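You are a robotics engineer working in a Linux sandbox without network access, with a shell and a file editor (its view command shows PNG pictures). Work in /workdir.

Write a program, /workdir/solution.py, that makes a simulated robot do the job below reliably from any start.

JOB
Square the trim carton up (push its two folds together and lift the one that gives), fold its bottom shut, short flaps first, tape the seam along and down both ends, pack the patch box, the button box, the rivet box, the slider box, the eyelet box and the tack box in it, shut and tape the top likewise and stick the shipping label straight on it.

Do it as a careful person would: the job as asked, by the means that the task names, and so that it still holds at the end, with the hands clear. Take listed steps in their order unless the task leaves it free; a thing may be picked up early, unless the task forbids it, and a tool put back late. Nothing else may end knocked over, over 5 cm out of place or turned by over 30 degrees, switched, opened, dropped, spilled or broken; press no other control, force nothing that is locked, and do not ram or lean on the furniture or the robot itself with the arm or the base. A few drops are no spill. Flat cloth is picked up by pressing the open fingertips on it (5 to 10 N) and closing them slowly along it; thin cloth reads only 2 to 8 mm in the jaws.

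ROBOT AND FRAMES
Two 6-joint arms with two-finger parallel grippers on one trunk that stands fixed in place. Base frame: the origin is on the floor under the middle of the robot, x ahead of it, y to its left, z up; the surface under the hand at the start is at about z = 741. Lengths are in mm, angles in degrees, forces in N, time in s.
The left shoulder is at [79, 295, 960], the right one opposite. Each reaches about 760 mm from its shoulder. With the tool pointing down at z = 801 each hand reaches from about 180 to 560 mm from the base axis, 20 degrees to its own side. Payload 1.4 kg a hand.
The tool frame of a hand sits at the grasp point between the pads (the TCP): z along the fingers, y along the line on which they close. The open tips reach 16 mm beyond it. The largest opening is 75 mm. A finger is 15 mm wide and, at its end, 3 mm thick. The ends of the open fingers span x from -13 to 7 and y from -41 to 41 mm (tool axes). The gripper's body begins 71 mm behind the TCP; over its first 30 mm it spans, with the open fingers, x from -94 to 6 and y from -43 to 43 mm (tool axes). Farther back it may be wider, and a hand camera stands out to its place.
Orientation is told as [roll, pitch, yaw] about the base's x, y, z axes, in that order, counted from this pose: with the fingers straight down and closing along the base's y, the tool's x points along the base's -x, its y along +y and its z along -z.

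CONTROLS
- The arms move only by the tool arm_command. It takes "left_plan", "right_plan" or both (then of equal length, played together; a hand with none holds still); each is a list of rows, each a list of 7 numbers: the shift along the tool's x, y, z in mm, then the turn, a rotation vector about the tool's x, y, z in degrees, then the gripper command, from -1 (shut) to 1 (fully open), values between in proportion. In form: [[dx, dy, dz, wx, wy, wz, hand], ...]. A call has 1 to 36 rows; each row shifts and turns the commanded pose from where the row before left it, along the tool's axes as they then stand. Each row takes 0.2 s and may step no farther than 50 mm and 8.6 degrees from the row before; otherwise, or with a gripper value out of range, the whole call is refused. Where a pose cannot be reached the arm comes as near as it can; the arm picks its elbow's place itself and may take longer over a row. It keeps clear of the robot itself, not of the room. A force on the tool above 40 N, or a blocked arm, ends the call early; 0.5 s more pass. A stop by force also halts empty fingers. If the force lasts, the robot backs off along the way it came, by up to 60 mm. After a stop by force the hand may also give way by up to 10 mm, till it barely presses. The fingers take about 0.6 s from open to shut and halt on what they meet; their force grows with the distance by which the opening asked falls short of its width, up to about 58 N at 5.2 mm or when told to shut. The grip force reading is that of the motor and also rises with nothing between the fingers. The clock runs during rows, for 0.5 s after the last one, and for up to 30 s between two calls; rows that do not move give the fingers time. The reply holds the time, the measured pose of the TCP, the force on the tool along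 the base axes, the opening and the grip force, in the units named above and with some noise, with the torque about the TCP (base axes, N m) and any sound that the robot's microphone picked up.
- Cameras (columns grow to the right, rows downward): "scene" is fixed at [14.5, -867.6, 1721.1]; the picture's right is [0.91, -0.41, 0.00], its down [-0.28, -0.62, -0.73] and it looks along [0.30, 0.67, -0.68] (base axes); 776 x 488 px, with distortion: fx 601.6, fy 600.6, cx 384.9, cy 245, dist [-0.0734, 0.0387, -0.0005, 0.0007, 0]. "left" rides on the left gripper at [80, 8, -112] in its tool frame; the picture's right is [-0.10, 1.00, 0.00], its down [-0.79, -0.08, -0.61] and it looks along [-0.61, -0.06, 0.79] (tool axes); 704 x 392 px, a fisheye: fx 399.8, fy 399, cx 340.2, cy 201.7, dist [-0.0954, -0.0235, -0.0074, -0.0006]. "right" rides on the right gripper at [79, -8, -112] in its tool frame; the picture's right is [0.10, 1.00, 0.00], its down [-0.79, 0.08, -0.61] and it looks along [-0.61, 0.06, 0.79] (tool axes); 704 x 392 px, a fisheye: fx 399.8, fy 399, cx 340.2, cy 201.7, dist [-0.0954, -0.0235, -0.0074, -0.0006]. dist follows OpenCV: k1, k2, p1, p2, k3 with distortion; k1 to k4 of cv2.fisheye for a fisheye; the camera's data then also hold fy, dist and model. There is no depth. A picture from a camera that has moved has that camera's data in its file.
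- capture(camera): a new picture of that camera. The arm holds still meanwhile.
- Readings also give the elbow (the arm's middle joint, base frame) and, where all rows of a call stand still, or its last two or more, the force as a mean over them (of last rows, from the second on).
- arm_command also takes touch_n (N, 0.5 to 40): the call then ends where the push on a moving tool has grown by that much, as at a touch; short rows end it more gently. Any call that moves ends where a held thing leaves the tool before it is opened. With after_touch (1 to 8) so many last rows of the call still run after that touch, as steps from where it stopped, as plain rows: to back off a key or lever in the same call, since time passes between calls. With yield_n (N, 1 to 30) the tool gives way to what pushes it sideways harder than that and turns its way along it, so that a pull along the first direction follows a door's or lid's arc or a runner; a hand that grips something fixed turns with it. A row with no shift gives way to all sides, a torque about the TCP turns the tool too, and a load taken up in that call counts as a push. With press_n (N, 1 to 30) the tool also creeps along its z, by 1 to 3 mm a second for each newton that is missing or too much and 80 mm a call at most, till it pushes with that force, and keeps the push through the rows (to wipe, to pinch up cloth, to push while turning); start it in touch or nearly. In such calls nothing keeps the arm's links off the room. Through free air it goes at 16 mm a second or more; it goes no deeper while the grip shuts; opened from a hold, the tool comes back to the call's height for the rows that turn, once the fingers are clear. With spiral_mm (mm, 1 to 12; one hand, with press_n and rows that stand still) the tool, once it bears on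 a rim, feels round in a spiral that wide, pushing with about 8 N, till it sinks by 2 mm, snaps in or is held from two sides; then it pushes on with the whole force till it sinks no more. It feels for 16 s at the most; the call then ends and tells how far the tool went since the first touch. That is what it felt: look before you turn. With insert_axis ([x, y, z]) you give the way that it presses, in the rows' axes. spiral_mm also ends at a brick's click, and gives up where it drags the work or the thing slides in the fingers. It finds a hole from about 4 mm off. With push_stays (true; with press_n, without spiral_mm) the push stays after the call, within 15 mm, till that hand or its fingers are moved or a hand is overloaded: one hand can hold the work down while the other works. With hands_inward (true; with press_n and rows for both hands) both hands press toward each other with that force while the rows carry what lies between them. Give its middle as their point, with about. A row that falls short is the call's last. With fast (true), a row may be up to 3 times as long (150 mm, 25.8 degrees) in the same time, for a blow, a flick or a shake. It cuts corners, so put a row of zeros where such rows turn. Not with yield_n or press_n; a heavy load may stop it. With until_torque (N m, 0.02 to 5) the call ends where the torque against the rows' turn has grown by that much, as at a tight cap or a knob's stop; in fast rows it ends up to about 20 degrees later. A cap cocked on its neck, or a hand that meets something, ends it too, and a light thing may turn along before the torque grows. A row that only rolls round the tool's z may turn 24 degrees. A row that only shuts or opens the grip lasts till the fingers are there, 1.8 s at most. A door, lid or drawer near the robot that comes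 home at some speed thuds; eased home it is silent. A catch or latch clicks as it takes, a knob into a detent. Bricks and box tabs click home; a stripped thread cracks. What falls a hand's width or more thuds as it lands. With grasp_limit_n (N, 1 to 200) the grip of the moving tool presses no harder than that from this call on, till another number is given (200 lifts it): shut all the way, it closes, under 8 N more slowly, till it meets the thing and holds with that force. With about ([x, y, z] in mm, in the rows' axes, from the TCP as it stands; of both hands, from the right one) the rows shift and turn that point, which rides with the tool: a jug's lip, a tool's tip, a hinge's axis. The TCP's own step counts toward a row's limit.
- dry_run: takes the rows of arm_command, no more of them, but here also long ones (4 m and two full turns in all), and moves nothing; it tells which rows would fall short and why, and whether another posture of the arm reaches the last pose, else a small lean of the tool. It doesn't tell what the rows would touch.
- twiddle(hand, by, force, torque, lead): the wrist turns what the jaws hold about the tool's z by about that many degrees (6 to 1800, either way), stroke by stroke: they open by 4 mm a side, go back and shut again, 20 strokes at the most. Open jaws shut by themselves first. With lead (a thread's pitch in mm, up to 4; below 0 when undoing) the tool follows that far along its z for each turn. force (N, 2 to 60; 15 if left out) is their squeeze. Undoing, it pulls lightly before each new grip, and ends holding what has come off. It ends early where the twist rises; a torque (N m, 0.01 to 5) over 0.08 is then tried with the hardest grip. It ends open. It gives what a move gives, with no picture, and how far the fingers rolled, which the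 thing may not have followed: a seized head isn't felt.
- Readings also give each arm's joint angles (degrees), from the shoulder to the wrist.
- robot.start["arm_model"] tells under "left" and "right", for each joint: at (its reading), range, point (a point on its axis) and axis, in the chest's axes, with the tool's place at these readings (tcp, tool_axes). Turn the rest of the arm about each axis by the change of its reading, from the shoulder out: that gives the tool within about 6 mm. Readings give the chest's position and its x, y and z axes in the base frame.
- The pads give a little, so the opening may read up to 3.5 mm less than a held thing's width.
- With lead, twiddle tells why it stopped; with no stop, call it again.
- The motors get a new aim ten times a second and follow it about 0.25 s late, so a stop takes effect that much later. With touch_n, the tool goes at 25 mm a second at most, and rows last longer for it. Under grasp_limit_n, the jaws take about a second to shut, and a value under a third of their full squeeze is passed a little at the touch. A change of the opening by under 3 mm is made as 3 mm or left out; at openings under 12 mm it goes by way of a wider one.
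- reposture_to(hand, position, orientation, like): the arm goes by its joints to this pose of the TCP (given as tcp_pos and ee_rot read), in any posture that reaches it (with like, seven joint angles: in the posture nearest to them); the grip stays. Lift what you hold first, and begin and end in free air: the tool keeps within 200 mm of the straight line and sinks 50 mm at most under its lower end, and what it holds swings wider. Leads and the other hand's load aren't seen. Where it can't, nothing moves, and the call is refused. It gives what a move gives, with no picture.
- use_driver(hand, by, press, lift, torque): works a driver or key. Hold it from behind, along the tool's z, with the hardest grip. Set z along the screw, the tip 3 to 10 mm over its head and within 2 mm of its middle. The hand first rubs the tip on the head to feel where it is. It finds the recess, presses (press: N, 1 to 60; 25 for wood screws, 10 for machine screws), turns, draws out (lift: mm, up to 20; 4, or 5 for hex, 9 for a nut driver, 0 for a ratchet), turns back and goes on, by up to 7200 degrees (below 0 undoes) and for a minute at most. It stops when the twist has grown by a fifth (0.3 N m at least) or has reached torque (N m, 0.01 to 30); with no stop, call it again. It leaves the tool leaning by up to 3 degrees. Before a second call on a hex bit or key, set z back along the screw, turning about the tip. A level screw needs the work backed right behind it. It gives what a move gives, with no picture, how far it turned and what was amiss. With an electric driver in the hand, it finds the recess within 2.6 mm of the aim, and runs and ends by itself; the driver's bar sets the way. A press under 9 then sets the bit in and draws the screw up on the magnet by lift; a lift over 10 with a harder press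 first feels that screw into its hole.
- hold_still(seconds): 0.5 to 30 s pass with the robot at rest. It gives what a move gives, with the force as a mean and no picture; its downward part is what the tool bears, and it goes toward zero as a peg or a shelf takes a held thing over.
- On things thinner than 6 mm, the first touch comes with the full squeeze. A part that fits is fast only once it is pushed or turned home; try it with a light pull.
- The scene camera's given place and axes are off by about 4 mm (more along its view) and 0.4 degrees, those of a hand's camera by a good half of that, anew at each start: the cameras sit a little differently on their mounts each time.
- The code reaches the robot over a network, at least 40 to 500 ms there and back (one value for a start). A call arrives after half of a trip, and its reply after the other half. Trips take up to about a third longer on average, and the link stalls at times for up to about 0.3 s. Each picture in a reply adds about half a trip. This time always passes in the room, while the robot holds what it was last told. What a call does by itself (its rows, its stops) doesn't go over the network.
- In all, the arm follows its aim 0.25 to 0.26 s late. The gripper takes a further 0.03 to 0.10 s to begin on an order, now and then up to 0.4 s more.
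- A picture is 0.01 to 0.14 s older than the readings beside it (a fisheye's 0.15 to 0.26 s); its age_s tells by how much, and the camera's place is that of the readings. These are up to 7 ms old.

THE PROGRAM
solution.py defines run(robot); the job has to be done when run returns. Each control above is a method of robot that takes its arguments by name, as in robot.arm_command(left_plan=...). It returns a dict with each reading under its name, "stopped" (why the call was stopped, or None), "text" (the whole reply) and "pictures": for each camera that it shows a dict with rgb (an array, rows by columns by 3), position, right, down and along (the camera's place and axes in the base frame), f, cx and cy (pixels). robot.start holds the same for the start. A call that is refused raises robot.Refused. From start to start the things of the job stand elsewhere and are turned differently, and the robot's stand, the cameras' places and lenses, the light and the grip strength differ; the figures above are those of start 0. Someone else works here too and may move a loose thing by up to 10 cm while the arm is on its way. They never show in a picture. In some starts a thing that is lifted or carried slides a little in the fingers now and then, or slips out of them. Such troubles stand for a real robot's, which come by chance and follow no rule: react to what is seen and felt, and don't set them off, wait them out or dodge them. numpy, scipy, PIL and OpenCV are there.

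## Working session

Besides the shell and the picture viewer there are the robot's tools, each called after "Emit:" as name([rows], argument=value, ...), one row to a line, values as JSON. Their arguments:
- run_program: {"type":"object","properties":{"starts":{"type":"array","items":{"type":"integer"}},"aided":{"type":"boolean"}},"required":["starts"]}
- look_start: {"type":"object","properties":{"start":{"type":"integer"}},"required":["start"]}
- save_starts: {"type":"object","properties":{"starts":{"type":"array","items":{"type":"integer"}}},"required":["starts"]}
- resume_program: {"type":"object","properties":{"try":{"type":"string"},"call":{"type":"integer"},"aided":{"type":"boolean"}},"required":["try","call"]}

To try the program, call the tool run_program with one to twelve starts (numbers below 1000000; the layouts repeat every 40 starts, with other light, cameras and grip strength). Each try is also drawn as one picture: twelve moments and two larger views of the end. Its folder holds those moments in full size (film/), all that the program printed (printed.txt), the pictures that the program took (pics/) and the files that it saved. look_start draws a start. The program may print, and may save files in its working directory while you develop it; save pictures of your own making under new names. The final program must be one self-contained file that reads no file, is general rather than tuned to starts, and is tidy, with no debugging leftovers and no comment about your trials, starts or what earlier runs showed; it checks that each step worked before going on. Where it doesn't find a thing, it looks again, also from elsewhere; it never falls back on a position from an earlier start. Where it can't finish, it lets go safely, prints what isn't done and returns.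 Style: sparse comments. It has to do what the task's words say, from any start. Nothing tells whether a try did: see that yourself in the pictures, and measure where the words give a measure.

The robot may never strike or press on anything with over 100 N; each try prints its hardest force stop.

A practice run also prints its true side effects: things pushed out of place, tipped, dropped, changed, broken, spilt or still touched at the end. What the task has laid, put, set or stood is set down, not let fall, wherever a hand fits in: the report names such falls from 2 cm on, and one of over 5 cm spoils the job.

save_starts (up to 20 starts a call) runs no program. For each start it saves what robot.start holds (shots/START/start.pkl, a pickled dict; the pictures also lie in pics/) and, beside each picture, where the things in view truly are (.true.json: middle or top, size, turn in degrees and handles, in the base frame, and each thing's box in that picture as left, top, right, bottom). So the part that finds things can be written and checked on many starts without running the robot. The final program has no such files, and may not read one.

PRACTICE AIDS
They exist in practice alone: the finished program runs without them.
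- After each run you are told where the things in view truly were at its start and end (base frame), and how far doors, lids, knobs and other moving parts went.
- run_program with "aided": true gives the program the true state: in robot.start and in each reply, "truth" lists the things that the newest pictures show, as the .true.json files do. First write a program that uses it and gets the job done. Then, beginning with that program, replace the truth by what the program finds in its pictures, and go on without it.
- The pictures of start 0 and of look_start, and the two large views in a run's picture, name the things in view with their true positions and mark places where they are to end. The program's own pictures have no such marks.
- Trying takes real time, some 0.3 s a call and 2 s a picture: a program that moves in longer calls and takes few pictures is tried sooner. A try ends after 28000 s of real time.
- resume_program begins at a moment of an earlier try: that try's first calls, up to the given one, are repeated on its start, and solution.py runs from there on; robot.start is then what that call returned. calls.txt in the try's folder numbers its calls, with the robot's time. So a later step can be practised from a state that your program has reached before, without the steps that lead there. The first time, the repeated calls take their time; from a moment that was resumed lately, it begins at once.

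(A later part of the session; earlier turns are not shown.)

```bash
cd /workdir && cat devlib.py mk.py t1.py t3.py
```

```text
# ======== dev only
import json, pickle, base64, traceback, time as _time
np.set_printoptions(suppress=True, linewidth=200, precision=1)
_LOG = open("log.txt", "w")
_print = print
def print(*a):
    _print(*a, file=_LOG, flush=True)
def I(v):
    return ",".join("%d" % round(x) for x in np.ravel(v))
KNOWN = ("taken","stopped","text","pictures","truth","time_s","chest position","chest axes")
REC = None
def freeze(job):
    a = job.arms
    d = {k: (type(v).__name__, dict(vars(v))) if type(v).__name__ in ("Carton", "Table") else ("", v) for k, v in vars(job).items() if k != "arms"}
    return base64.b64encode(pickle.dumps((d, a.error, a.weight, a.load, a.room, a.slack, a.holds))).decode()
def thaw(job, text):
    a = job.arms; fixed = {k: a.room[k] for k in ("fixed", "table")}
    d, a.error, a.weight, a.load, a.room, a.slack, *more = pickle.loads(base64.b64decode(text)); a.holds.update(*more); a.room.update(fixed)
    for k, (cls, v) in d.items():
        if cls: o = object.__new__(globals()[cls]); o.__dict__.update(v); v = o
        setattr(job, k, v)
class Rec:
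    def __init__(self, r):
        global REC; REC = self
        self._r, self.n, self.job = r, RESUME["n"] if RESUME else 0, None
        self.start, self.Refused = r.start, r.Refused
        self.mock = hasattr(type(r), "mock"); self.heard = []
        self.f = open("state.txt", "w"); self.cur = {t["name"]: t for t in r.start.get("truth", [])}; self.truth = dict(self.cur)
        if RESUME: self.start.update({k: v for k, v in RESUME["last"].items() if k not in r.start})
        self.start.setdefault("arm_model", MODEL); self.start.setdefault("chest position", [0, 0, 960])
    def write(self, out={}, stopped=(), step=None):
        a = self.job.arms
        cmd = {s: [a.sent[s][0].tolist(), a.sent[s][1].tolist()] for s in SIDES}
        for s in stopped: cmd[s] = [out[s + "_tcp_pos"], rpy(*out[s + "_ee_rot"]).tolist()]
        last = {k: v for k, v in {**a.last, **out}.items() if k.startswith(SIDES) or k == "time_s"}
        if not self.mock: self.f.write(json.dumps({"n": self.n, "step": step, "cmd": cmd, "grip": a.grip, "last": last, "job": freeze(self.job)}) + "\n"); self.f.flush()
    def __getattr__(self, name):
        def call(**kw):
            out = getattr(self._r, name)(**kw); self.n += 1
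            if name == "capture": self.cur = {t["name"]: t for t in out.get("truth", [])}; self.truth.update(self.cur)
            if out.get("stopped"): print("  STOP #%d" % self.n, out["stopped"][:150])
            for k in out:
                if "out of reach" in k: print("  SHORT #%d" % self.n, k[:5], str(out[k])[:200])
                if k not in KNOWN and not k.startswith("stop") and not k.startswith(SIDES) and not str(out[k]).replace("rip", "").strip(", ") == "": print("  KEY #%d" % self.n, k, str(out[k])[:200])
            self.write(out, [s for s in SIDES if out.get("stopped") and s + "_plan" in kw])
            return out
        return call
def mkjob(robot):
    r = Rec(robot); job = r.job = Job(r); a = job.arms
    if r.mock: robot.a, robot.rec = a, r
    if RESUME:
        a.sent = {s: (np.array(v[0]), np.array(v[1])) for s, v in RESUME["cmd"].items()}; a.grip = RESUME["grip"]
        if "job" in RESUME: thaw(job, RESUME["job"])
        else: a.error, a.weight, a.load, _ = pickle.loads(base64.b64decode(RESUME["mem"]))["_arms"]
        a.correct(a.error)
    return job
def play(job, first, last=99):
    for k, (what, step) in enumerate(steps(job)):
        if first <= k <= last:
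            t = _time.time()
            try: step()
            except Exception as e:
                if REC.mock: raise
                print("FAILED #%d" % REC.n, repr(e), ">".join("%s:%d" % (f.name, f.lineno) for f in traceback.extract_tb(e.__traceback__)[1:])); job.arms.picture("scene"); return False
            REC.write(step=k)
            print("== %d %s: call %d, t=%.0f (real %.0f)" % (k, what, REC.n, job.arms.last["time_s"], _time.time() - t))
    return True
_picture = Arms.picture
def picture(self, camera):
    cam = _picture(self, camera); cam.truth, cam.n = dict(REC.cur), REC.n; return cam
Arms.picture = picture
def keep(kind, views, *args):
    if REC.mock: return
    vs = [{**vars(v), "rgb": cv2.imencode(".png", v.rgb)[1]} for v in views]
    args = [("Carton", vars(x)) if isinstance(x, Carton) else x for x in args]
    pickle.dump((kind, [{k: x for k, x in v.items() if k in ("rgb","p","R","f","c","k","fish","h","w","side","joints","mount","robot","truth","n")} for v in vs], args), open("see_%03d_%s.pkl" % (REC.n, kind), "wb"))
def seen(views):
    return {n: t for v in views for n, t in v.truth.items()}
def note(text, job=None, *frame, roller=None, cams=(), clamp=None):
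    if job and not REC.mock:
        a = job.arms; C = job.carton
        if frame:
            pivot, right = frame
            for s in SIDES: pt = TIP if s == "left" or a.grip[s] < 0 else Squaring.PUSHER; P = a.point(s, pt) - pivot; F = a.force(s, pt); text += " | %s u%d h%d F %d,%d" % (s[0], P @ right, P[2], F @ right, F[2])
        if clamp:
            for s in SIDES: text += " | %s %s F %s" % (s[0], I(a.point(s, TIP)), I(a.force(s, TIP)))
        if roller is not None:
            text += " at %s F %s w %.1f" % (I((a.point("right", roller) - C.top()) @ C.R), I(a.force("right", roller) @ C.R), a.width("right")); G = a.pose("right")[1] @ job.gun_held[1]; text += " lean %.0f" % np.degrees(np.arctan2(-G[:, 0] @ C.seam, -G[2, 0]))
        for c in cams: keep("note", [a.picture(c)], text, C, job.gun_held)
        if SPY and not cams: a.picture("scene")
        if cams or SPY:
            K = true_carton(REC.cur, C); text += "  >" + (show(K) if K else "?")
            if text.startswith("packed"): text += "".join("\n     %s %s %s" % (n, I((V(*t["centre"]) - K.centre) @ K.R), t["tilt"]) for n, t in REC.cur.items() if n in BOXES and n not in job.boxes and K)
    print("#%d" % REC.n, text)
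SPY = False
def true_carton(T, like):
    """The true carton, labelled as near as possible to the carton 'like'."""
    names = ("front", "left", "back", "right")
    g = [v["now"] if "back" not in k else 180 - v["now"] for k, v in T.items() if k.endswith("wall") and k.startswith("trim")]
    g = g[0] if g else 90
    d = V(-cos(g), sin(g), 0) * 86.5
    L = {"front": -d, "back": d, "left": V(-121.5, 0, 0), "right": V(121.5, 0, 0)}
    d = V(cos(g), sin(g), 0) * 86.5; L["front"], L["back"] = -d, d
    A, B, W = [], [], []
    for n, t in T.items():
        k = n.split()
        if n == "trim carton": A.append(L["front"]); B.append(t["centre"])
        elif n.startswith("trim carton") and k[-1] == "wall": A.append(L[k[2]]); B.append(t["centre"])
        elif n.startswith("trim carton") and k[-1] == "flap":
            A.append(L[k[2]] + EZ * (50.5 if k[2] in ("front", "back") else 47) * (1 if k[3] == "top" else -1)); B.append(t["pivot"])
    if len(A) < 3: return None
    A, B = np.array(A, float), np.array(B, float)
    best = None
    for sx in (1, -1):
        A2 = A * V(sx, 1, 1)
        r, e = Rot.align_vectors(B - B.mean(0), A2 - A2.mean(0))
        if best is None or e < best[0] - 1 or (sx == HAND and e < best[0] + 1): best = (e, r.as_matrix(), A2, sx)
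    e, R, A2, sx = best
    c = B.mean(0) - R @ A2.mean(0)
    S = max((np.diag(s) for s in ((1, 1, 1), (-1, -1, 1), (1, -1, -1), (-1, 1, -1))), key=lambda S: np.trace(like.R.T @ R @ S))
    g = g if sx == 1 else 180 - g
    out = Carton(c, R @ S, g if S[2, 2] > 0 else 180 - g, like.flaps)
    for i, o in enumerate((-EY, EX, EY, -EX)):
        o = S @ o
        nm = "front" if o[1] < -.5 else "back" if o[1] > .5 else "right" if o[0] * sx > 0 else "left"
        for k, top in ((i, S[2, 2] > 0), (i + 4, S[2, 2] < 0)):
            t = T.get("trim carton %s %s flap" % (nm, "top" if top else "bottom"))
            if t: out.flaps[k] = t["now"]
    out.err = e
    return out
HAND = 1
def show(C):
    return "C %s yaw %.0f up %s sh %.0f fl %s|%s" % (I(C.centre), C.yaw, I(C.R[2] * 100), C.shear, I(C.flaps[:4]), I(C.flaps[4:]))

def level(C):
    up = np.argmax(np.abs(C.R[2])); axis = np.cross(C.R[:, up] * np.sign(C.R[2, up]), EZ)
    R = from_rotvec(np.degrees(axis)) @ C.R
    return Carton(C.centre, R, C.shear, C.flaps)
LAYOUT = dict(edge=[560,677,569,472,425,655,533,518,504,598,562,554,457,612,497,432,482,500,587,475], foot=[685,660,730,680,660,770,690,690,630,640,700,585,675,745,615,665,640,680,655,655],
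  label=[(613,-339),(567,-272),(538,-352),(643,-463),(528,-514),(582,-309),(523,-462),(516,-414),(450,-415),(571,-299),(529,-416),(449,-405),(498,-456),(558,-303),(450,-465),(540,-513),(483,-465),(671,-459),(516,-362),(580,-399)])
class TrueTable:
    def __init__(self, views):
        T = seen(views); keep("survey", views)
        k = int(np.argmin(np.linalg.norm(V(*LAYOUT["label"]) - T["shipping label"]["centre"][:2], axis=1)))
        self.edge = LAYOUT["edge"][k] - 12
        self.leaflet = [block((LAYOUT["foot"][k] + 100 + 28 * i, self.edge - 590, TABLE + 40 + 80 * i), (100, 220, 40)) for i in range(3)]
    def holds(self, P): return bool(P[:, 1].max() < self.edge and P[:, 0].min() > 235 and P[:, 1].min() > self.edge - 1330)
def true_fit_carton(views, guess):
    keep("carton", views, guess)
    C = guess if REC.mock else true_carton(seen(views), guess)
    if C is None: print("   carton not seen"); return guess
    if not REC.mock: print("   #%d" % REC.n, show(C), " off", I(C.centre - guess.centre), "%.0f" % (C.yaw - guess.yaw))
    return level(C)
def true_find_flat_carton(views):
    T = seen(views); t = T.get("trim carton") or {"centre": [415, -97, 743], "yaw": -113}; R = lying(t["yaw"] + 90)
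    C = Carton((0, 0, 0), R, 2).rested(V(*t["centre"]) - R[:, 0] * SHORT, R)
    return C if REC.mock else level(true_carton(T, C))
def true_find_label(views):
    t = seen(views)["shipping label"]; return V(*t["centre"]), rz(wrap(t["yaw"] + 90, 180) + 180)
def true_fit_label(views, guess):
    keep("label", views, guess); t = seen(views).get("shipping label")
    if REC.mock: return guess
    print("   label", t and [t[k] for k in ("centre", "yaw", "tilt")], t and I((t["centre"] - guess[0]) @ guess[1]))
    if not t or norm(t["centre"] - guess[0]) > 45: return None
    yaw = heading(guess[1][:, 0]); return V(*t["centre"][:2], guess[0][2]), rz(yaw + wrap(t["yaw"] + 90 - yaw, 180))
def true_find_gun(views, guess=None):
    T = seen(views); t = T.get("red tape gun")
    if t is None and guess: print("   gun not seen"); return guess
    if t is None and len(views) == 1: keep("search", views, "gun"); return None
    if t is None: t = {"yaw": -5, "handles": [[T["shipping label"]["centre"][0] * 0.6 + 70, max(-670, T["shipping label"]["centre"][1] - 200), 769]]}
    G = rz(t["yaw"]); out = V(*t["handles"][0]) + G @ V(65, 0, 0), G
    if not REC.mock: print("   gun", I(out[0]), t["yaw"], t.get("tilt"), guess and I(out[0] - guess[0]))
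    return out
def true_fit_gun(views, guess):
    keep("gun", views, guess); return guess if REC.mock else true_find_gun(views, guess)
def true_find_box(views, name):
    t = seen(views).get(name)
    if len(views) == 1 and hasattr(views[0], "rgb"): keep("search", views, name); print("   search", name, t and (t["centre"], t["tilt"]))
    return t and box_at(name, *t["centre"][:2], t["yaw"])
def true_fit_box(views, name, guess):
    keep("box", views, name, guess); t = seen(views).get(name)
    if REC.mock or not t: return guess
    yaw = heading(guess[1][:, 0]); out = box_at(name, *t["centre"][:2], yaw + wrap(t["yaw"] - yaw, 180))
    print("   %s off %s %.0f tilt %s" % (name, I(out[0] - guess[0]), wrap(t["yaw"] - yaw, 180), t["tilt"])); return out
if STUBS:
    Table = TrueTable; Table.__name__ = "Table"
    for _n in "fit_carton find_flat_carton find_label find_gun fit_gun find_box fit_box fit_label".split(): globals()[_n] = globals()["true_" + _n]
MODEL = {'left': {'at': [14.68, 11.43, 0.0, 97.04, 71.39, 90.0, 14.83], 'range': [[-148.0, 173.0], [-88.0, 118.0], [0.0, 0.0], [2.0, 175.0], [-88.0, 88.0], [2.0, 178.0], [-118.0, 118.0]], 'point': [[60.0, 300.0, -40.9], [79.3, 294.9, 0.0], [79.3, 294.9, 0.0], [130.0, 281.6, 258.8], [373.1, 217.9, 238.0], [411.5, 207.9, 164.1], [373.4, 217.9, 128.7]], 'axis': [[0.0, 0.0, -1.0], [0.2535, 0.9673, 0.0], [0.0, 0.0, 0.0], [0.2535, 0.9673, 0.0], [0.2535, 0.9673, 0.0], [0.9673, -0.2535, 0.0024], [-0.0023, 0.0007, 1.0]], 'slides': [False, False, False, False, False, False, False], 'tcp': [329.7, 217.7, -2.4], 'tool_axes': [[-1.0, -0.0025, -0.0023], [-0.0025, 1.0, -0.0007], [0.0023, -0.0007, -1.0]]}, 'right': {'at': [44.82, 18.21, 0.0, 88.3, 73.09, 90.15, 44.75], 'range': [[-148.0, 173.0], [-88.0, 118.0], [0.0, 0.0], [2.0, 175.0], [-88.0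, 88.0], [2.0, 178.0], [-118.0, 118.0]], 'point': [[60.0, -300.0, -40.9], [74.2, -285.9, 0.0], [74.2, -285.9, 0.0], [132.7, -227.7, 250.8], [311.4, -50.2, 238.7], [339.8, -22.0, 165.0], [312.0, -49.7, 129.4]], 'axis': [[0.0, 0.0, 1.0], [-0.7049, 0.7093, 0.0], [0.0, 0.0, 0.0], [-0.7049, 0.7093, 0.0], [-0.7049, 0.7093, 0.0], [-0.7093, -0.7049, -0.0071], [0.0069, 0.0031, -1.0]], 'slides': [False, False, False, False, False, False, False], 'tcp': [268.9, -49.3, -1.9], 'tool_axes': [[-1.0, -0.0012, -0.0069], [-0.0012, 1.0, 0.0031], [0.0069, 0.0031, -1.0]]}}
CAL = {7: {'left': [-0.17, -0.04, -0.04, 3.93, -2.53, 6.23, 18.86, 10.68, -0.77, -0.96, -2.91, -1.42, -0.02, -0.05, 0.01], 'right': [0.37, -0.13, 0.49, -2.89, 1.5, 2.14, -4.93, 2.52, 8.0, 0.22, -0.99, -1.1, -0.01, 0.21, 0.02]}, 0: {'left': [0.39, -0.18, 0.08, 1.65, 0.78, -1.22, 10.36, -0.88, 0.05, 1.8, 1.4, 0.62, 0.08, -0.03, -0.0], 'right': [-0.25, -0.31, 0.45, 2.87, -0.54, -3.35, 16.4, 1.17, 1.84, 3.49, -2.03, -3.09, 0.21, -0.13, 0.01]}, 3: {'left': [0.01, -0.2, 0.03, 1.8, -0.18, 1.53, 10.63, 1.57, 1.6, -0.51, -1.45, 3.03, 0.01, 0.17, 0.01], 'right': [0.01, 0.33, 0.35, 0.39, -0.08, 1.91, 8.74, -2.2, 8.93, 1.74, 0.23, -3.52, 0.07, 0.12, -0.01]}, 12: {'left': [-0.34, -0.18, -0.38, -5.17, -1.56, -2.31, -21.37, 1.66, 3.42, -0.27, 0.84, -2.52, 0.08, 0.22, -0.02], 'right': [0.46, -0.71, 1.07, 4.68, 1.31, 0.37, 25.62, 2.5, 4.3, -1.1, 0.17, 1.53, 0.07, -0.43, -0.0]}}
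def inspect(job, top=True):
    a, C = job.arms, job.carton
    for s, way in (("left", 1), ("right", -1)):
        at = C.top() + C.seam * way * 123 - EZ * 40; best = None
        for d, h, side, spin in itertools.product((140, 100, 60), (110, 170), (0, 60, -60, 120), (0, 40, -40, 80, -80, 120, -120)):
            q = a.gaze(s, at + C.seam * way * d + EZ * h + C.across * side, at, spin)
            if q is not None and a.kin[s].margin(q) > 5 and a.clearance({OTHER[s]: a.aim(OTHER[s]), s: q}, [s]) > 15: best = q; break
        if best is not None:
            a.travel(still=2, grip=OPEN, **{s: best}); keep("inspect", [a.picture(s)], C, way); a.travel(**{s: WATCH})
"""mk.py test.py [try call]: builds solution.py and runs it on the mock."""
import sys, json, os, glob, traceback, time
R = None
if len(sys.argv) > 2:
    d = glob.glob("/workdir/runs/%s*" % sys.argv[2])[0]
    key = ("step", int(sys.argv[3][1:])) if sys.argv[3][0] == "s" else ("n", int(sys.argv[3]))
    R = [x for x in map(json.loads, open(d + "/state.txt")) if x.get(key[0]) == key[1]][-1]
    R.pop("truth", None); print("resume", d.split("/")[-1], R["n"]); os.environ.setdefault("S", str(int(d.split("start")[-1]) % 20))
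src = "".join(open(f).read() for f in sorted(glob.glob("/workdir/src/*.py"))) + "\nRESUME = %r\nSTUBS = %r\n" % (R, not os.environ.get("SEE")) + open("devlib.py").read() + open(sys.argv[1]).read()
if not os.environ.get("DRY"): open("solution.py", "w").write(src)
if os.environ.get("NOMOCK"): compile(src, "s", "exec"); sys.exit()
os.makedirs("tmp/mock%s" % os.environ.get("S", ""), exist_ok=True); os.chdir("tmp/mock%s" % os.environ.get("S", ""))
open("built.py", "w").write(src)
M = {}
exec(compile(src, os.getcwd() + "/built.py", "exec"), M)
M["fit_errors"] = lambda kin, views: {s: M["np"].zeros(15) for s in M["SIDES"]}
if os.environ.get("SEE"): exec("Table = TrueTable\nfor _n in 'fit_carton find_flat_carton find_label find_gun fit_gun find_box fit_box fit_label'.split(): globals()[_n] = globals()['true_' + _n]", M)
ZONE = []
_bend = M["Arms"].bend
def bend(self, s, pose, force, point):
    out = _bend(self, s, pose, force, point); q = self.solve(s, *out[:2])
    if q is None or self.kin[s].margin(q) < 1.1: M["print"]("! #%d %s bent to a limit" % (M["REC"].n + 1, s))
    return pose
M["Arms"].bend = bend
import numpy as np, pickle
class Mock:
    mock = True
    class Refused(Exception): pass
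    def __init__(s):
        d = pickle.load(open("/workdir/shots/%s/start.pkl" % os.environ.get("S", "7"), "rb"))
        s.start = d; s.t = 0; s.held = {}
        s.kin = {h: M["Kin"](d["arm_model"][h], np.array(d["chest position"])) for h in M["SIDES"]}
        if R: d.update(R["last"])
        s.P = {h: (np.array(d[h + "_tcp_pos"], float), M["rpy"](*d[h + "_ee_rot"])) for h in M["SIDES"]}
        if R and R["cmd"]: s.P = {h: tuple(map(np.array, v)) for h, v in R["cmd"].items()}
        s.q = {h: s.kin[h].ik(*s.P[h], np.array(d[h + "_joint angles"])[M["Kin"].J])[0] for h in M["SIDES"]}
        s.m = dict(s.q)
        s.w = {h: d[h + "_grip_width"] for h in M["SIDES"]}
        d.update(s.reply())
    def reply(s):
        d = {"stopped": None, "time_s": s.t, "text": "", "heard": "snap" if getattr(s, "snap", 0) else ""}
        for h in M["SIDES"]:
            p, Rm = s.kin[h].chain(s.m[h])[:2]
            d.update({h + "_tcp_pos": p.tolist(), h + "_ee_rot": M["to_rpy"](Rm).tolist(), h + "_force": [0,0,0], h + "_finger_force": 0, h + "_torque": [0,0,0], h + "_grip_width": s.w[h], h + "_joint angles": np.insert(s.q[h], 2, 0).tolist()})
        return d
    def arm_command(s, left_plan=None, right_plan=None, **kw):
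        plans = {h: r for h, r in (("left", left_plan), ("right", right_plan)) if r}
        low = {}; a = s.a
        def note(k, v, lim):
            if v < lim: low[k] = min(low.get(k, 99), round(v))
        for i in range(len(left_plan or right_plan)):
            for h, rows in plans.items():
                r = rows[i]
                assert np.linalg.norm(r[:3]) <= 50 and np.linalg.norm(r[3:6]) <= 8.6, r
                p, Rm = s.P[h]
                s.P[h] = p + Rm @ r[:3], Rm @ M["from_rotvec"](r[3:6]); s.w[h] = max(round(37.5 * (r[6] + 1)), s.held.get(h, 0))
                if r[6] > -1: s.held[h] = 0
                elif "grasp_limit_n" in kw:
                    near = [b for b in s.rec.job.boxes.values() if np.linalg.norm(b[0] - p) < 35]
                    s.held[h] = 2 * near[0][2][np.abs(Rm[:, 1] @ near[0][1]).argmax()] if near else 21.8 if h == "right" else 2.5; s.w[h] = s.held[h]
                s.q[h] = s.kin[h].ik(*s.P[h], s.q[h])[0]
                s.m[h] = np.clip(s.m[h], s.q[h] - M["SLACK"], s.q[h] + M["SLACK"])
                note(h[0] + ":joint", s.kin[h].margin(s.q[h]), 5)
            B = {h: a.spheres(h, a.true(h, s.m[h]) + a.droop(h, s.q[h])) for h in M["SIDES"]}
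            def lab(h, k):
                n = len(B[h][0]); nl = len(a.load[h]); nf = n - 15 - nl - 17
                return "finger" if k < nf else "body" if k < nf + 12 else "wrist" if k < nf + 14 else "cam" if k < nf + 17 else "load" if k < n - 15 else "arm"
            for h in plans:
                P, r = B[h]
                ZONE.extend((s.rec.n, *x[:2], t) for x, t in zip(P[:-2], r) if x[2] - t < 790)
                for g, boxes in a.room.items():
                    for j, (c, Rb, half) in enumerate(boxes):
                        d = np.linalg.norm(np.maximum(np.abs((P[:-2] - c) @ Rb) - half, 0), axis=1) - r[:-2]
                        for k in np.where(d < 8)[0]:
                            if (lab(h, k) not in ("finger", "load") or g != "carton" or d[k] < -9 and lab(h, k) == "load") and (lab(h, k), g) not in (("load", "table"), ("finger", "table")): note("%s:%s-%s%d" % (h[0], lab(h, k), g, j), d[k], 8)
                note(h[0] + ":self", (M["cdist"](P[:-13], P[-6:]) - r[:-13, None] - r[-6:]).min(), 15)
            d = M["cdist"](B["left"][0], B["right"][0]) - B["left"][1][:, None] - B["right"][1]
            i, j = np.unravel_index(d.argmin(), d.shape); note(lab("left", i) + "/" + lab("right", j), d.min(), 18 if lab("left", i) + lab("right", j) != "fingerfinger" else 0)
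            for h, dd in zip(M["SIDES"], (d, d.T)): dd[len(dd) - 15 - len(a.load[h]):len(dd) - 15] = 999
            i, j = np.unravel_index(d.argmin(), d.shape); note("guard:" + lab("left", i) + "/" + lab("right", j), d.min(), 56 if lab("left", i) + lab("right", j) != "fingerfinger" else 3)
        if low: M["print"]("!", "#%d" % (s.rec.n + 1), " ".join("%s=%d" % kv for kv in low.items()))
        s.t += 0.2 * len(left_plan or right_plan) + 0.8
        f = sys._getframe(1); s.snap = False
        while f: s.snap |= f.f_code.co_name == "run_tape" and f.f_locals.get("lean", 99) < 39; f = f.f_back
        return s.reply()
    def hold_still(s, seconds): return s.reply()
    def capture(s, camera): return {"pictures": s.start["pictures"], "truth": [t for c in ("scene", "left", "right") for t in json.load(open("/workdir/shots/%s/pics/000_%s.true.json" % (os.environ.get("S", "7"), c)))["things"]]}
t0 = time.time()
try:
    m = Mock(); M["run"](m); print("mock ok, %.0f s (cpu %.0f)" % (m.t, time.time() - t0))
except Exception:
    print("after call", m.rec.n, "".join(l for l in traceback.format_exc().splitlines(True)[-19:] if "^^" not in l and "~~" not in l).replace(os.getcwd(), ""))
np.save("zone.npy", np.array(ZONE))
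print("".join(l for l in open("log.txt") if l.startswith(("!", "==")) or os.environ.get("V")))
def run(robot):
    job = mkjob(robot)
    if play(job, 0): inspect(job)
def run(robot):
    job = mkjob(robot); a = job.arms; a.holds["right"] = 21.8
    try:
        job.put_gun((V(354.7, -575.3, 769), rz(45)))
    except Lost as e:
        print(a.last["text"][-300:], a.last.get("heard"), a.pose("right")[0])
    for k in range(3):
        a.picture("right"); print(REC.cur.get("red tape gun")); a.last = REC.hold_still(seconds=1)
    a.travel(right=V(*SEARCH[1]), grip=OPEN, still=2); keep("note", [a.picture("right")]); print(REC.cur.get("red tape gun"))
    a.travel(right=V(*SEARCH[0]), grip=OPEN, still=2); keep("note", [a.picture("right")]); print(REC.cur.get("red tape gun"))
```

```bash
cd /workdir && cat src/b_shapes.py src/c_calib.py
```

```text
# ---------------------------------------------------------------- the things' shapes

LONG, SHORT, BOARD = 121.5, 86.5, 1.75
HINGE, FLAP = (50.5, 47.0, 50.5, 47.0), (85.0, 87.5, 85.0, 87.5)
BOXES = {"patch box": V(68, 50, 36), "button box": V(65, 45, 34), "rivet box": V(60, 42, 30),
         "slider box": V(60, 42, 30), "eyelet box": V(55, 40, 28), "tack box": V(55, 40, 28)}
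LABEL, FEEDER_TOP = V(76, 44), 815.0
GUN_HEIGHT, ROLLER, HUB = 769.0, V(173, -36, 0), V(61, 26.5, 26)


def upright(yaw):
    """A carton's axes with the worked end on top; at yaw 0 the seam runs along y."""
    return rz(yaw) @ np.column_stack([EY, -EX, EZ])


def lying(yaw):
    """A carton's axes with the worked end toward the robot."""
    return rz(yaw) @ np.column_stack([EY, -EZ, -EX])


def heading(v):
    return math.degrees(math.atan2(v[1], v[0]))


class Carton:
    """R's columns run along the seam, across it and toward the end being worked on.

    Walls 0 to 3 face -R[:, 1], R[:, 0], R[:, 1] and -R[:, 0]; flaps 0 to 3 are theirs at that end, 4 to 7 at the other.
    """

    def __init__(self, centre, R, shear=90.0, flaps=(0,) * 8):
        self.centre, self.R, self.shear, self.flaps = np.array(centre, float), R, shear, np.array(flaps, float)
        self.seam, self.across, self.end = R.T
        self.yaw = heading(rz(-90) @ self.seam)

    def panels(self):
        """Centre, axes and half sizes of the four walls and eight flaps."""
        slant = self.seam * cos(self.shear) + self.across * sin(self.shear)
        walls, flaps = [], [None] * 8
        for i, (out, run, half) in enumerate(((-SHORT * slant, self.seam, LONG), (LONG * self.seam, slant, SHORT),
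                                              (SHORT * slant, -self.seam, LONG), (-LONG * self.seam, -slant, SHORT))):
            inward = np.cross(self.end, run)
            walls.append(block(self.centre + out, (half, HINGE[i], BOARD), np.column_stack([run, self.end, inward])))
            for k, way in ((i, self.end), (i + 4, -self.end)):
                up = way * cos(self.flaps[k]) + inward * sin(self.flaps[k])
                flaps[k] = block(self.centre + out + way * HINGE[i] + up * FLAP[i] / 2, (half - 3, FLAP[i] / 2, BOARD),
                                 np.column_stack([run, up, np.cross(run, up)]))
        return walls + flaps

    def rested(self, place, R, lift=0.0):
        """The same carton, set on the table elsewhere."""
        moved = Carton(V(*place[:2], 0), R, self.shear, self.flaps)
        moved.centre[2] = TABLE + 1 + lift - min(c[2] - np.abs(T[2]) @ half for c, T, half in moved.panels())
        return moved

    def other_end(self):
        return Carton(self.centre, self.R @ np.diag([1, -1, -1]), 180 - self.shear, self.flaps[[6, 5, 4, 7, 2, 1, 0, 3]])

    def hinge(self, i):
        """The middle of a flap's crease on the standing carton, and the way out of its wall."""
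        centre, R, _ = self.panels()[i]
        return centre + EZ * HINGE[i], -R[:, 2]

    def near(self, place, R, within, askew):
        return norm(self.centre[:2] - place) < within and norm(rotvec(R @ self.R.T)) < askew

    def body(self):
        return block(self.centre, (LONG, SHORT, HINGE[0]), self.R)

    def top(self):
        return self.centre + EZ * (HINGE[0] + BOARD)


def box_at(box, spot, yaw):
    return block(V(*spot, TABLE + box[2][2]), box[2], rz(yaw))


def gun_blocks(origin, R):
    """The gun's origin lies 65 mm ahead of the middle of its handle; R's columns run ahead, toward the roll and up."""
    return [block(origin + R @ V(*at), half, R) for at, half in
            (((-62, 0, 0), (63, 12, 16)), ((61, 28, 0), (56, 56, 29)), ((140, -15, 0), (43, 32, 29)))]


def feeder_block(label, overhang=30):
    """The label's R has its first column along its short side, pointing off the feeder."""
    centre, R = label
    return block(V(*centre[:2], TABLE + 36) - R[:, 0] * (61 - overhang / 2), (55 + overhang / 2, 57, 37), R)


def footprint(blocks):
    """The corners of level blocks, halfway up."""
    return np.array([centre + R @ (half * V(i, j, 0)) for centre, R, half in blocks for i in (1, -1) for j in (1, -1)])


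def distance(points, blocks):
    return min((np.linalg.norm(np.maximum(np.abs((np.asarray(points) - centre) @ R) - half, 0), axis=1).min()
                for centre, R, half in blocks), default=999)


# ---------------------------------------------------------------- self-calibration

# For each arm: joint zeros, shift of its base, shift and turn of its camera; and how far each may be off.
SPREAD = V(0.4, 0.5, 0.5, 4, 2.5, 4, 2, 2, 2, 2.4, 2.4, 2.4, 0.25, 0.25, 0.25)


def soften(r):
    """Residuals whose squares grow only slowly for outliers."""
    return np.sign(r) * np.sqrt(np.log1p(r * r))


def finger_mask(cam):
    """True where a hand camera sees past its own fingers, open or shut."""
    mask = np.hypot(*(np.mgrid[:cam.h, :cam.w][::-1] - cam.c[:, None, None])) < 0.86 * cam.f[0]
    mask = mask.astype(np.uint8)
    outline = [(90, 392), (90, 300), (225, 135), (275, 135), (275, 310), (415, 310), (415, 125), (470, 125), (615, 295), (615, 392)]
    return cv2.fillPoly(mask, [np.array(outline)], 0)


def keypoints(cam):
    grey = cv2.cvtColor(cam.rgb, cv2.COLOR_RGB2GRAY)
    points, words = cv2.SIFT_create(contrastThreshold=0.025).detectAndCompute(grey, finger_mask(cam))
    if len(points) < 2:
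        return np.zeros((2, 3)), np.zeros((2, 128))
    return cam.rays([k.pt for k in points]) @ cam.R, np.sqrt(words / words.sum(1, keepdims=True))


def ray_misses(places, turns, pairs):
    """By how many pixels the two rays of each matched point miss each other."""
    i, j = pairs[:, 0].astype(int), pairs[:, 1].astype(int)
    a, b = np.einsum("nij,nj->ni", turns[i], pairs[:, 2:5]), np.einsum("nij,nj->ni", turns[j], pairs[:, 5:8])
    base = places[j] - places[i]
    return 400 * (np.cross(a, b) * base).sum(1) / np.sqrt((np.cross(a, base) ** 2 + np.cross(b, base) ** 2).sum(1) + 1e-9)


def fit_errors(kin, views):
    """The arms' hidden errors, from hand pictures of the same still scene."""
    found = [keypoints(view) for view in views]
    pairs = []
    for i, (rays_i, words_i) in enumerate(found):
        for j, (rays_j, words_j) in enumerate(found[:i]):
            apart = np.sqrt(np.maximum(2 - 2 * words_i @ words_j.T, 0))
            best, two = apart.argmin(1), np.partition(apart, 1, axis=1)
            good = np.flatnonzero((two[:, 0] < 0.72 * two[:, 1]) & (apart.argmin(0)[best] == np.arange(len(best))))
            if len(good) >= 6:
                pairs += [(i, j, *rays_i[k], *rays_j[best[k]]) for k in good[::1 + len(good) // 60]]
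    if len(pairs) < 300:
        raise Failed("the hand cameras show too little to calibrate the arms")
    pairs = np.array(pairs)
    home = {s: kin[s].ik(V(400, 300 * SIGN[s], 800), R_DOWN, V(0, 40, 110, 30, 90, 0))[0] for s in SIDES}

    def errors(x):
        out = {s: e * SPREAD for s, e in zip(SIDES, x.reshape(2, -1))}
        for s, e in out.items():
            e[6:9] += kin[s].chain(home[s])[0] - kin[s].chain(home[s] + e[:6] + kin[s].sag(home[s]))[0]
        return out

    def misses(x):
        error = errors(x)
        places, turns = zip(*[camera_pose(kin[view.side], view, error[view.side]) for view in views])
        return ray_misses(np.array(places), np.array(turns), pairs)

    x = np.zeros(2 * len(SPREAD))
    for scale in (16, 5, 2, 0.8):
        x = least_squares(lambda x, scale=scale: np.r_[soften(misses(x) / scale) * 0.4, x], x, max_nfev=10).x
    note("calibration: %d pairs, median miss %.2f px" % (len(pairs), np.median(np.abs(misses(x)))))
    return errors(x)
```

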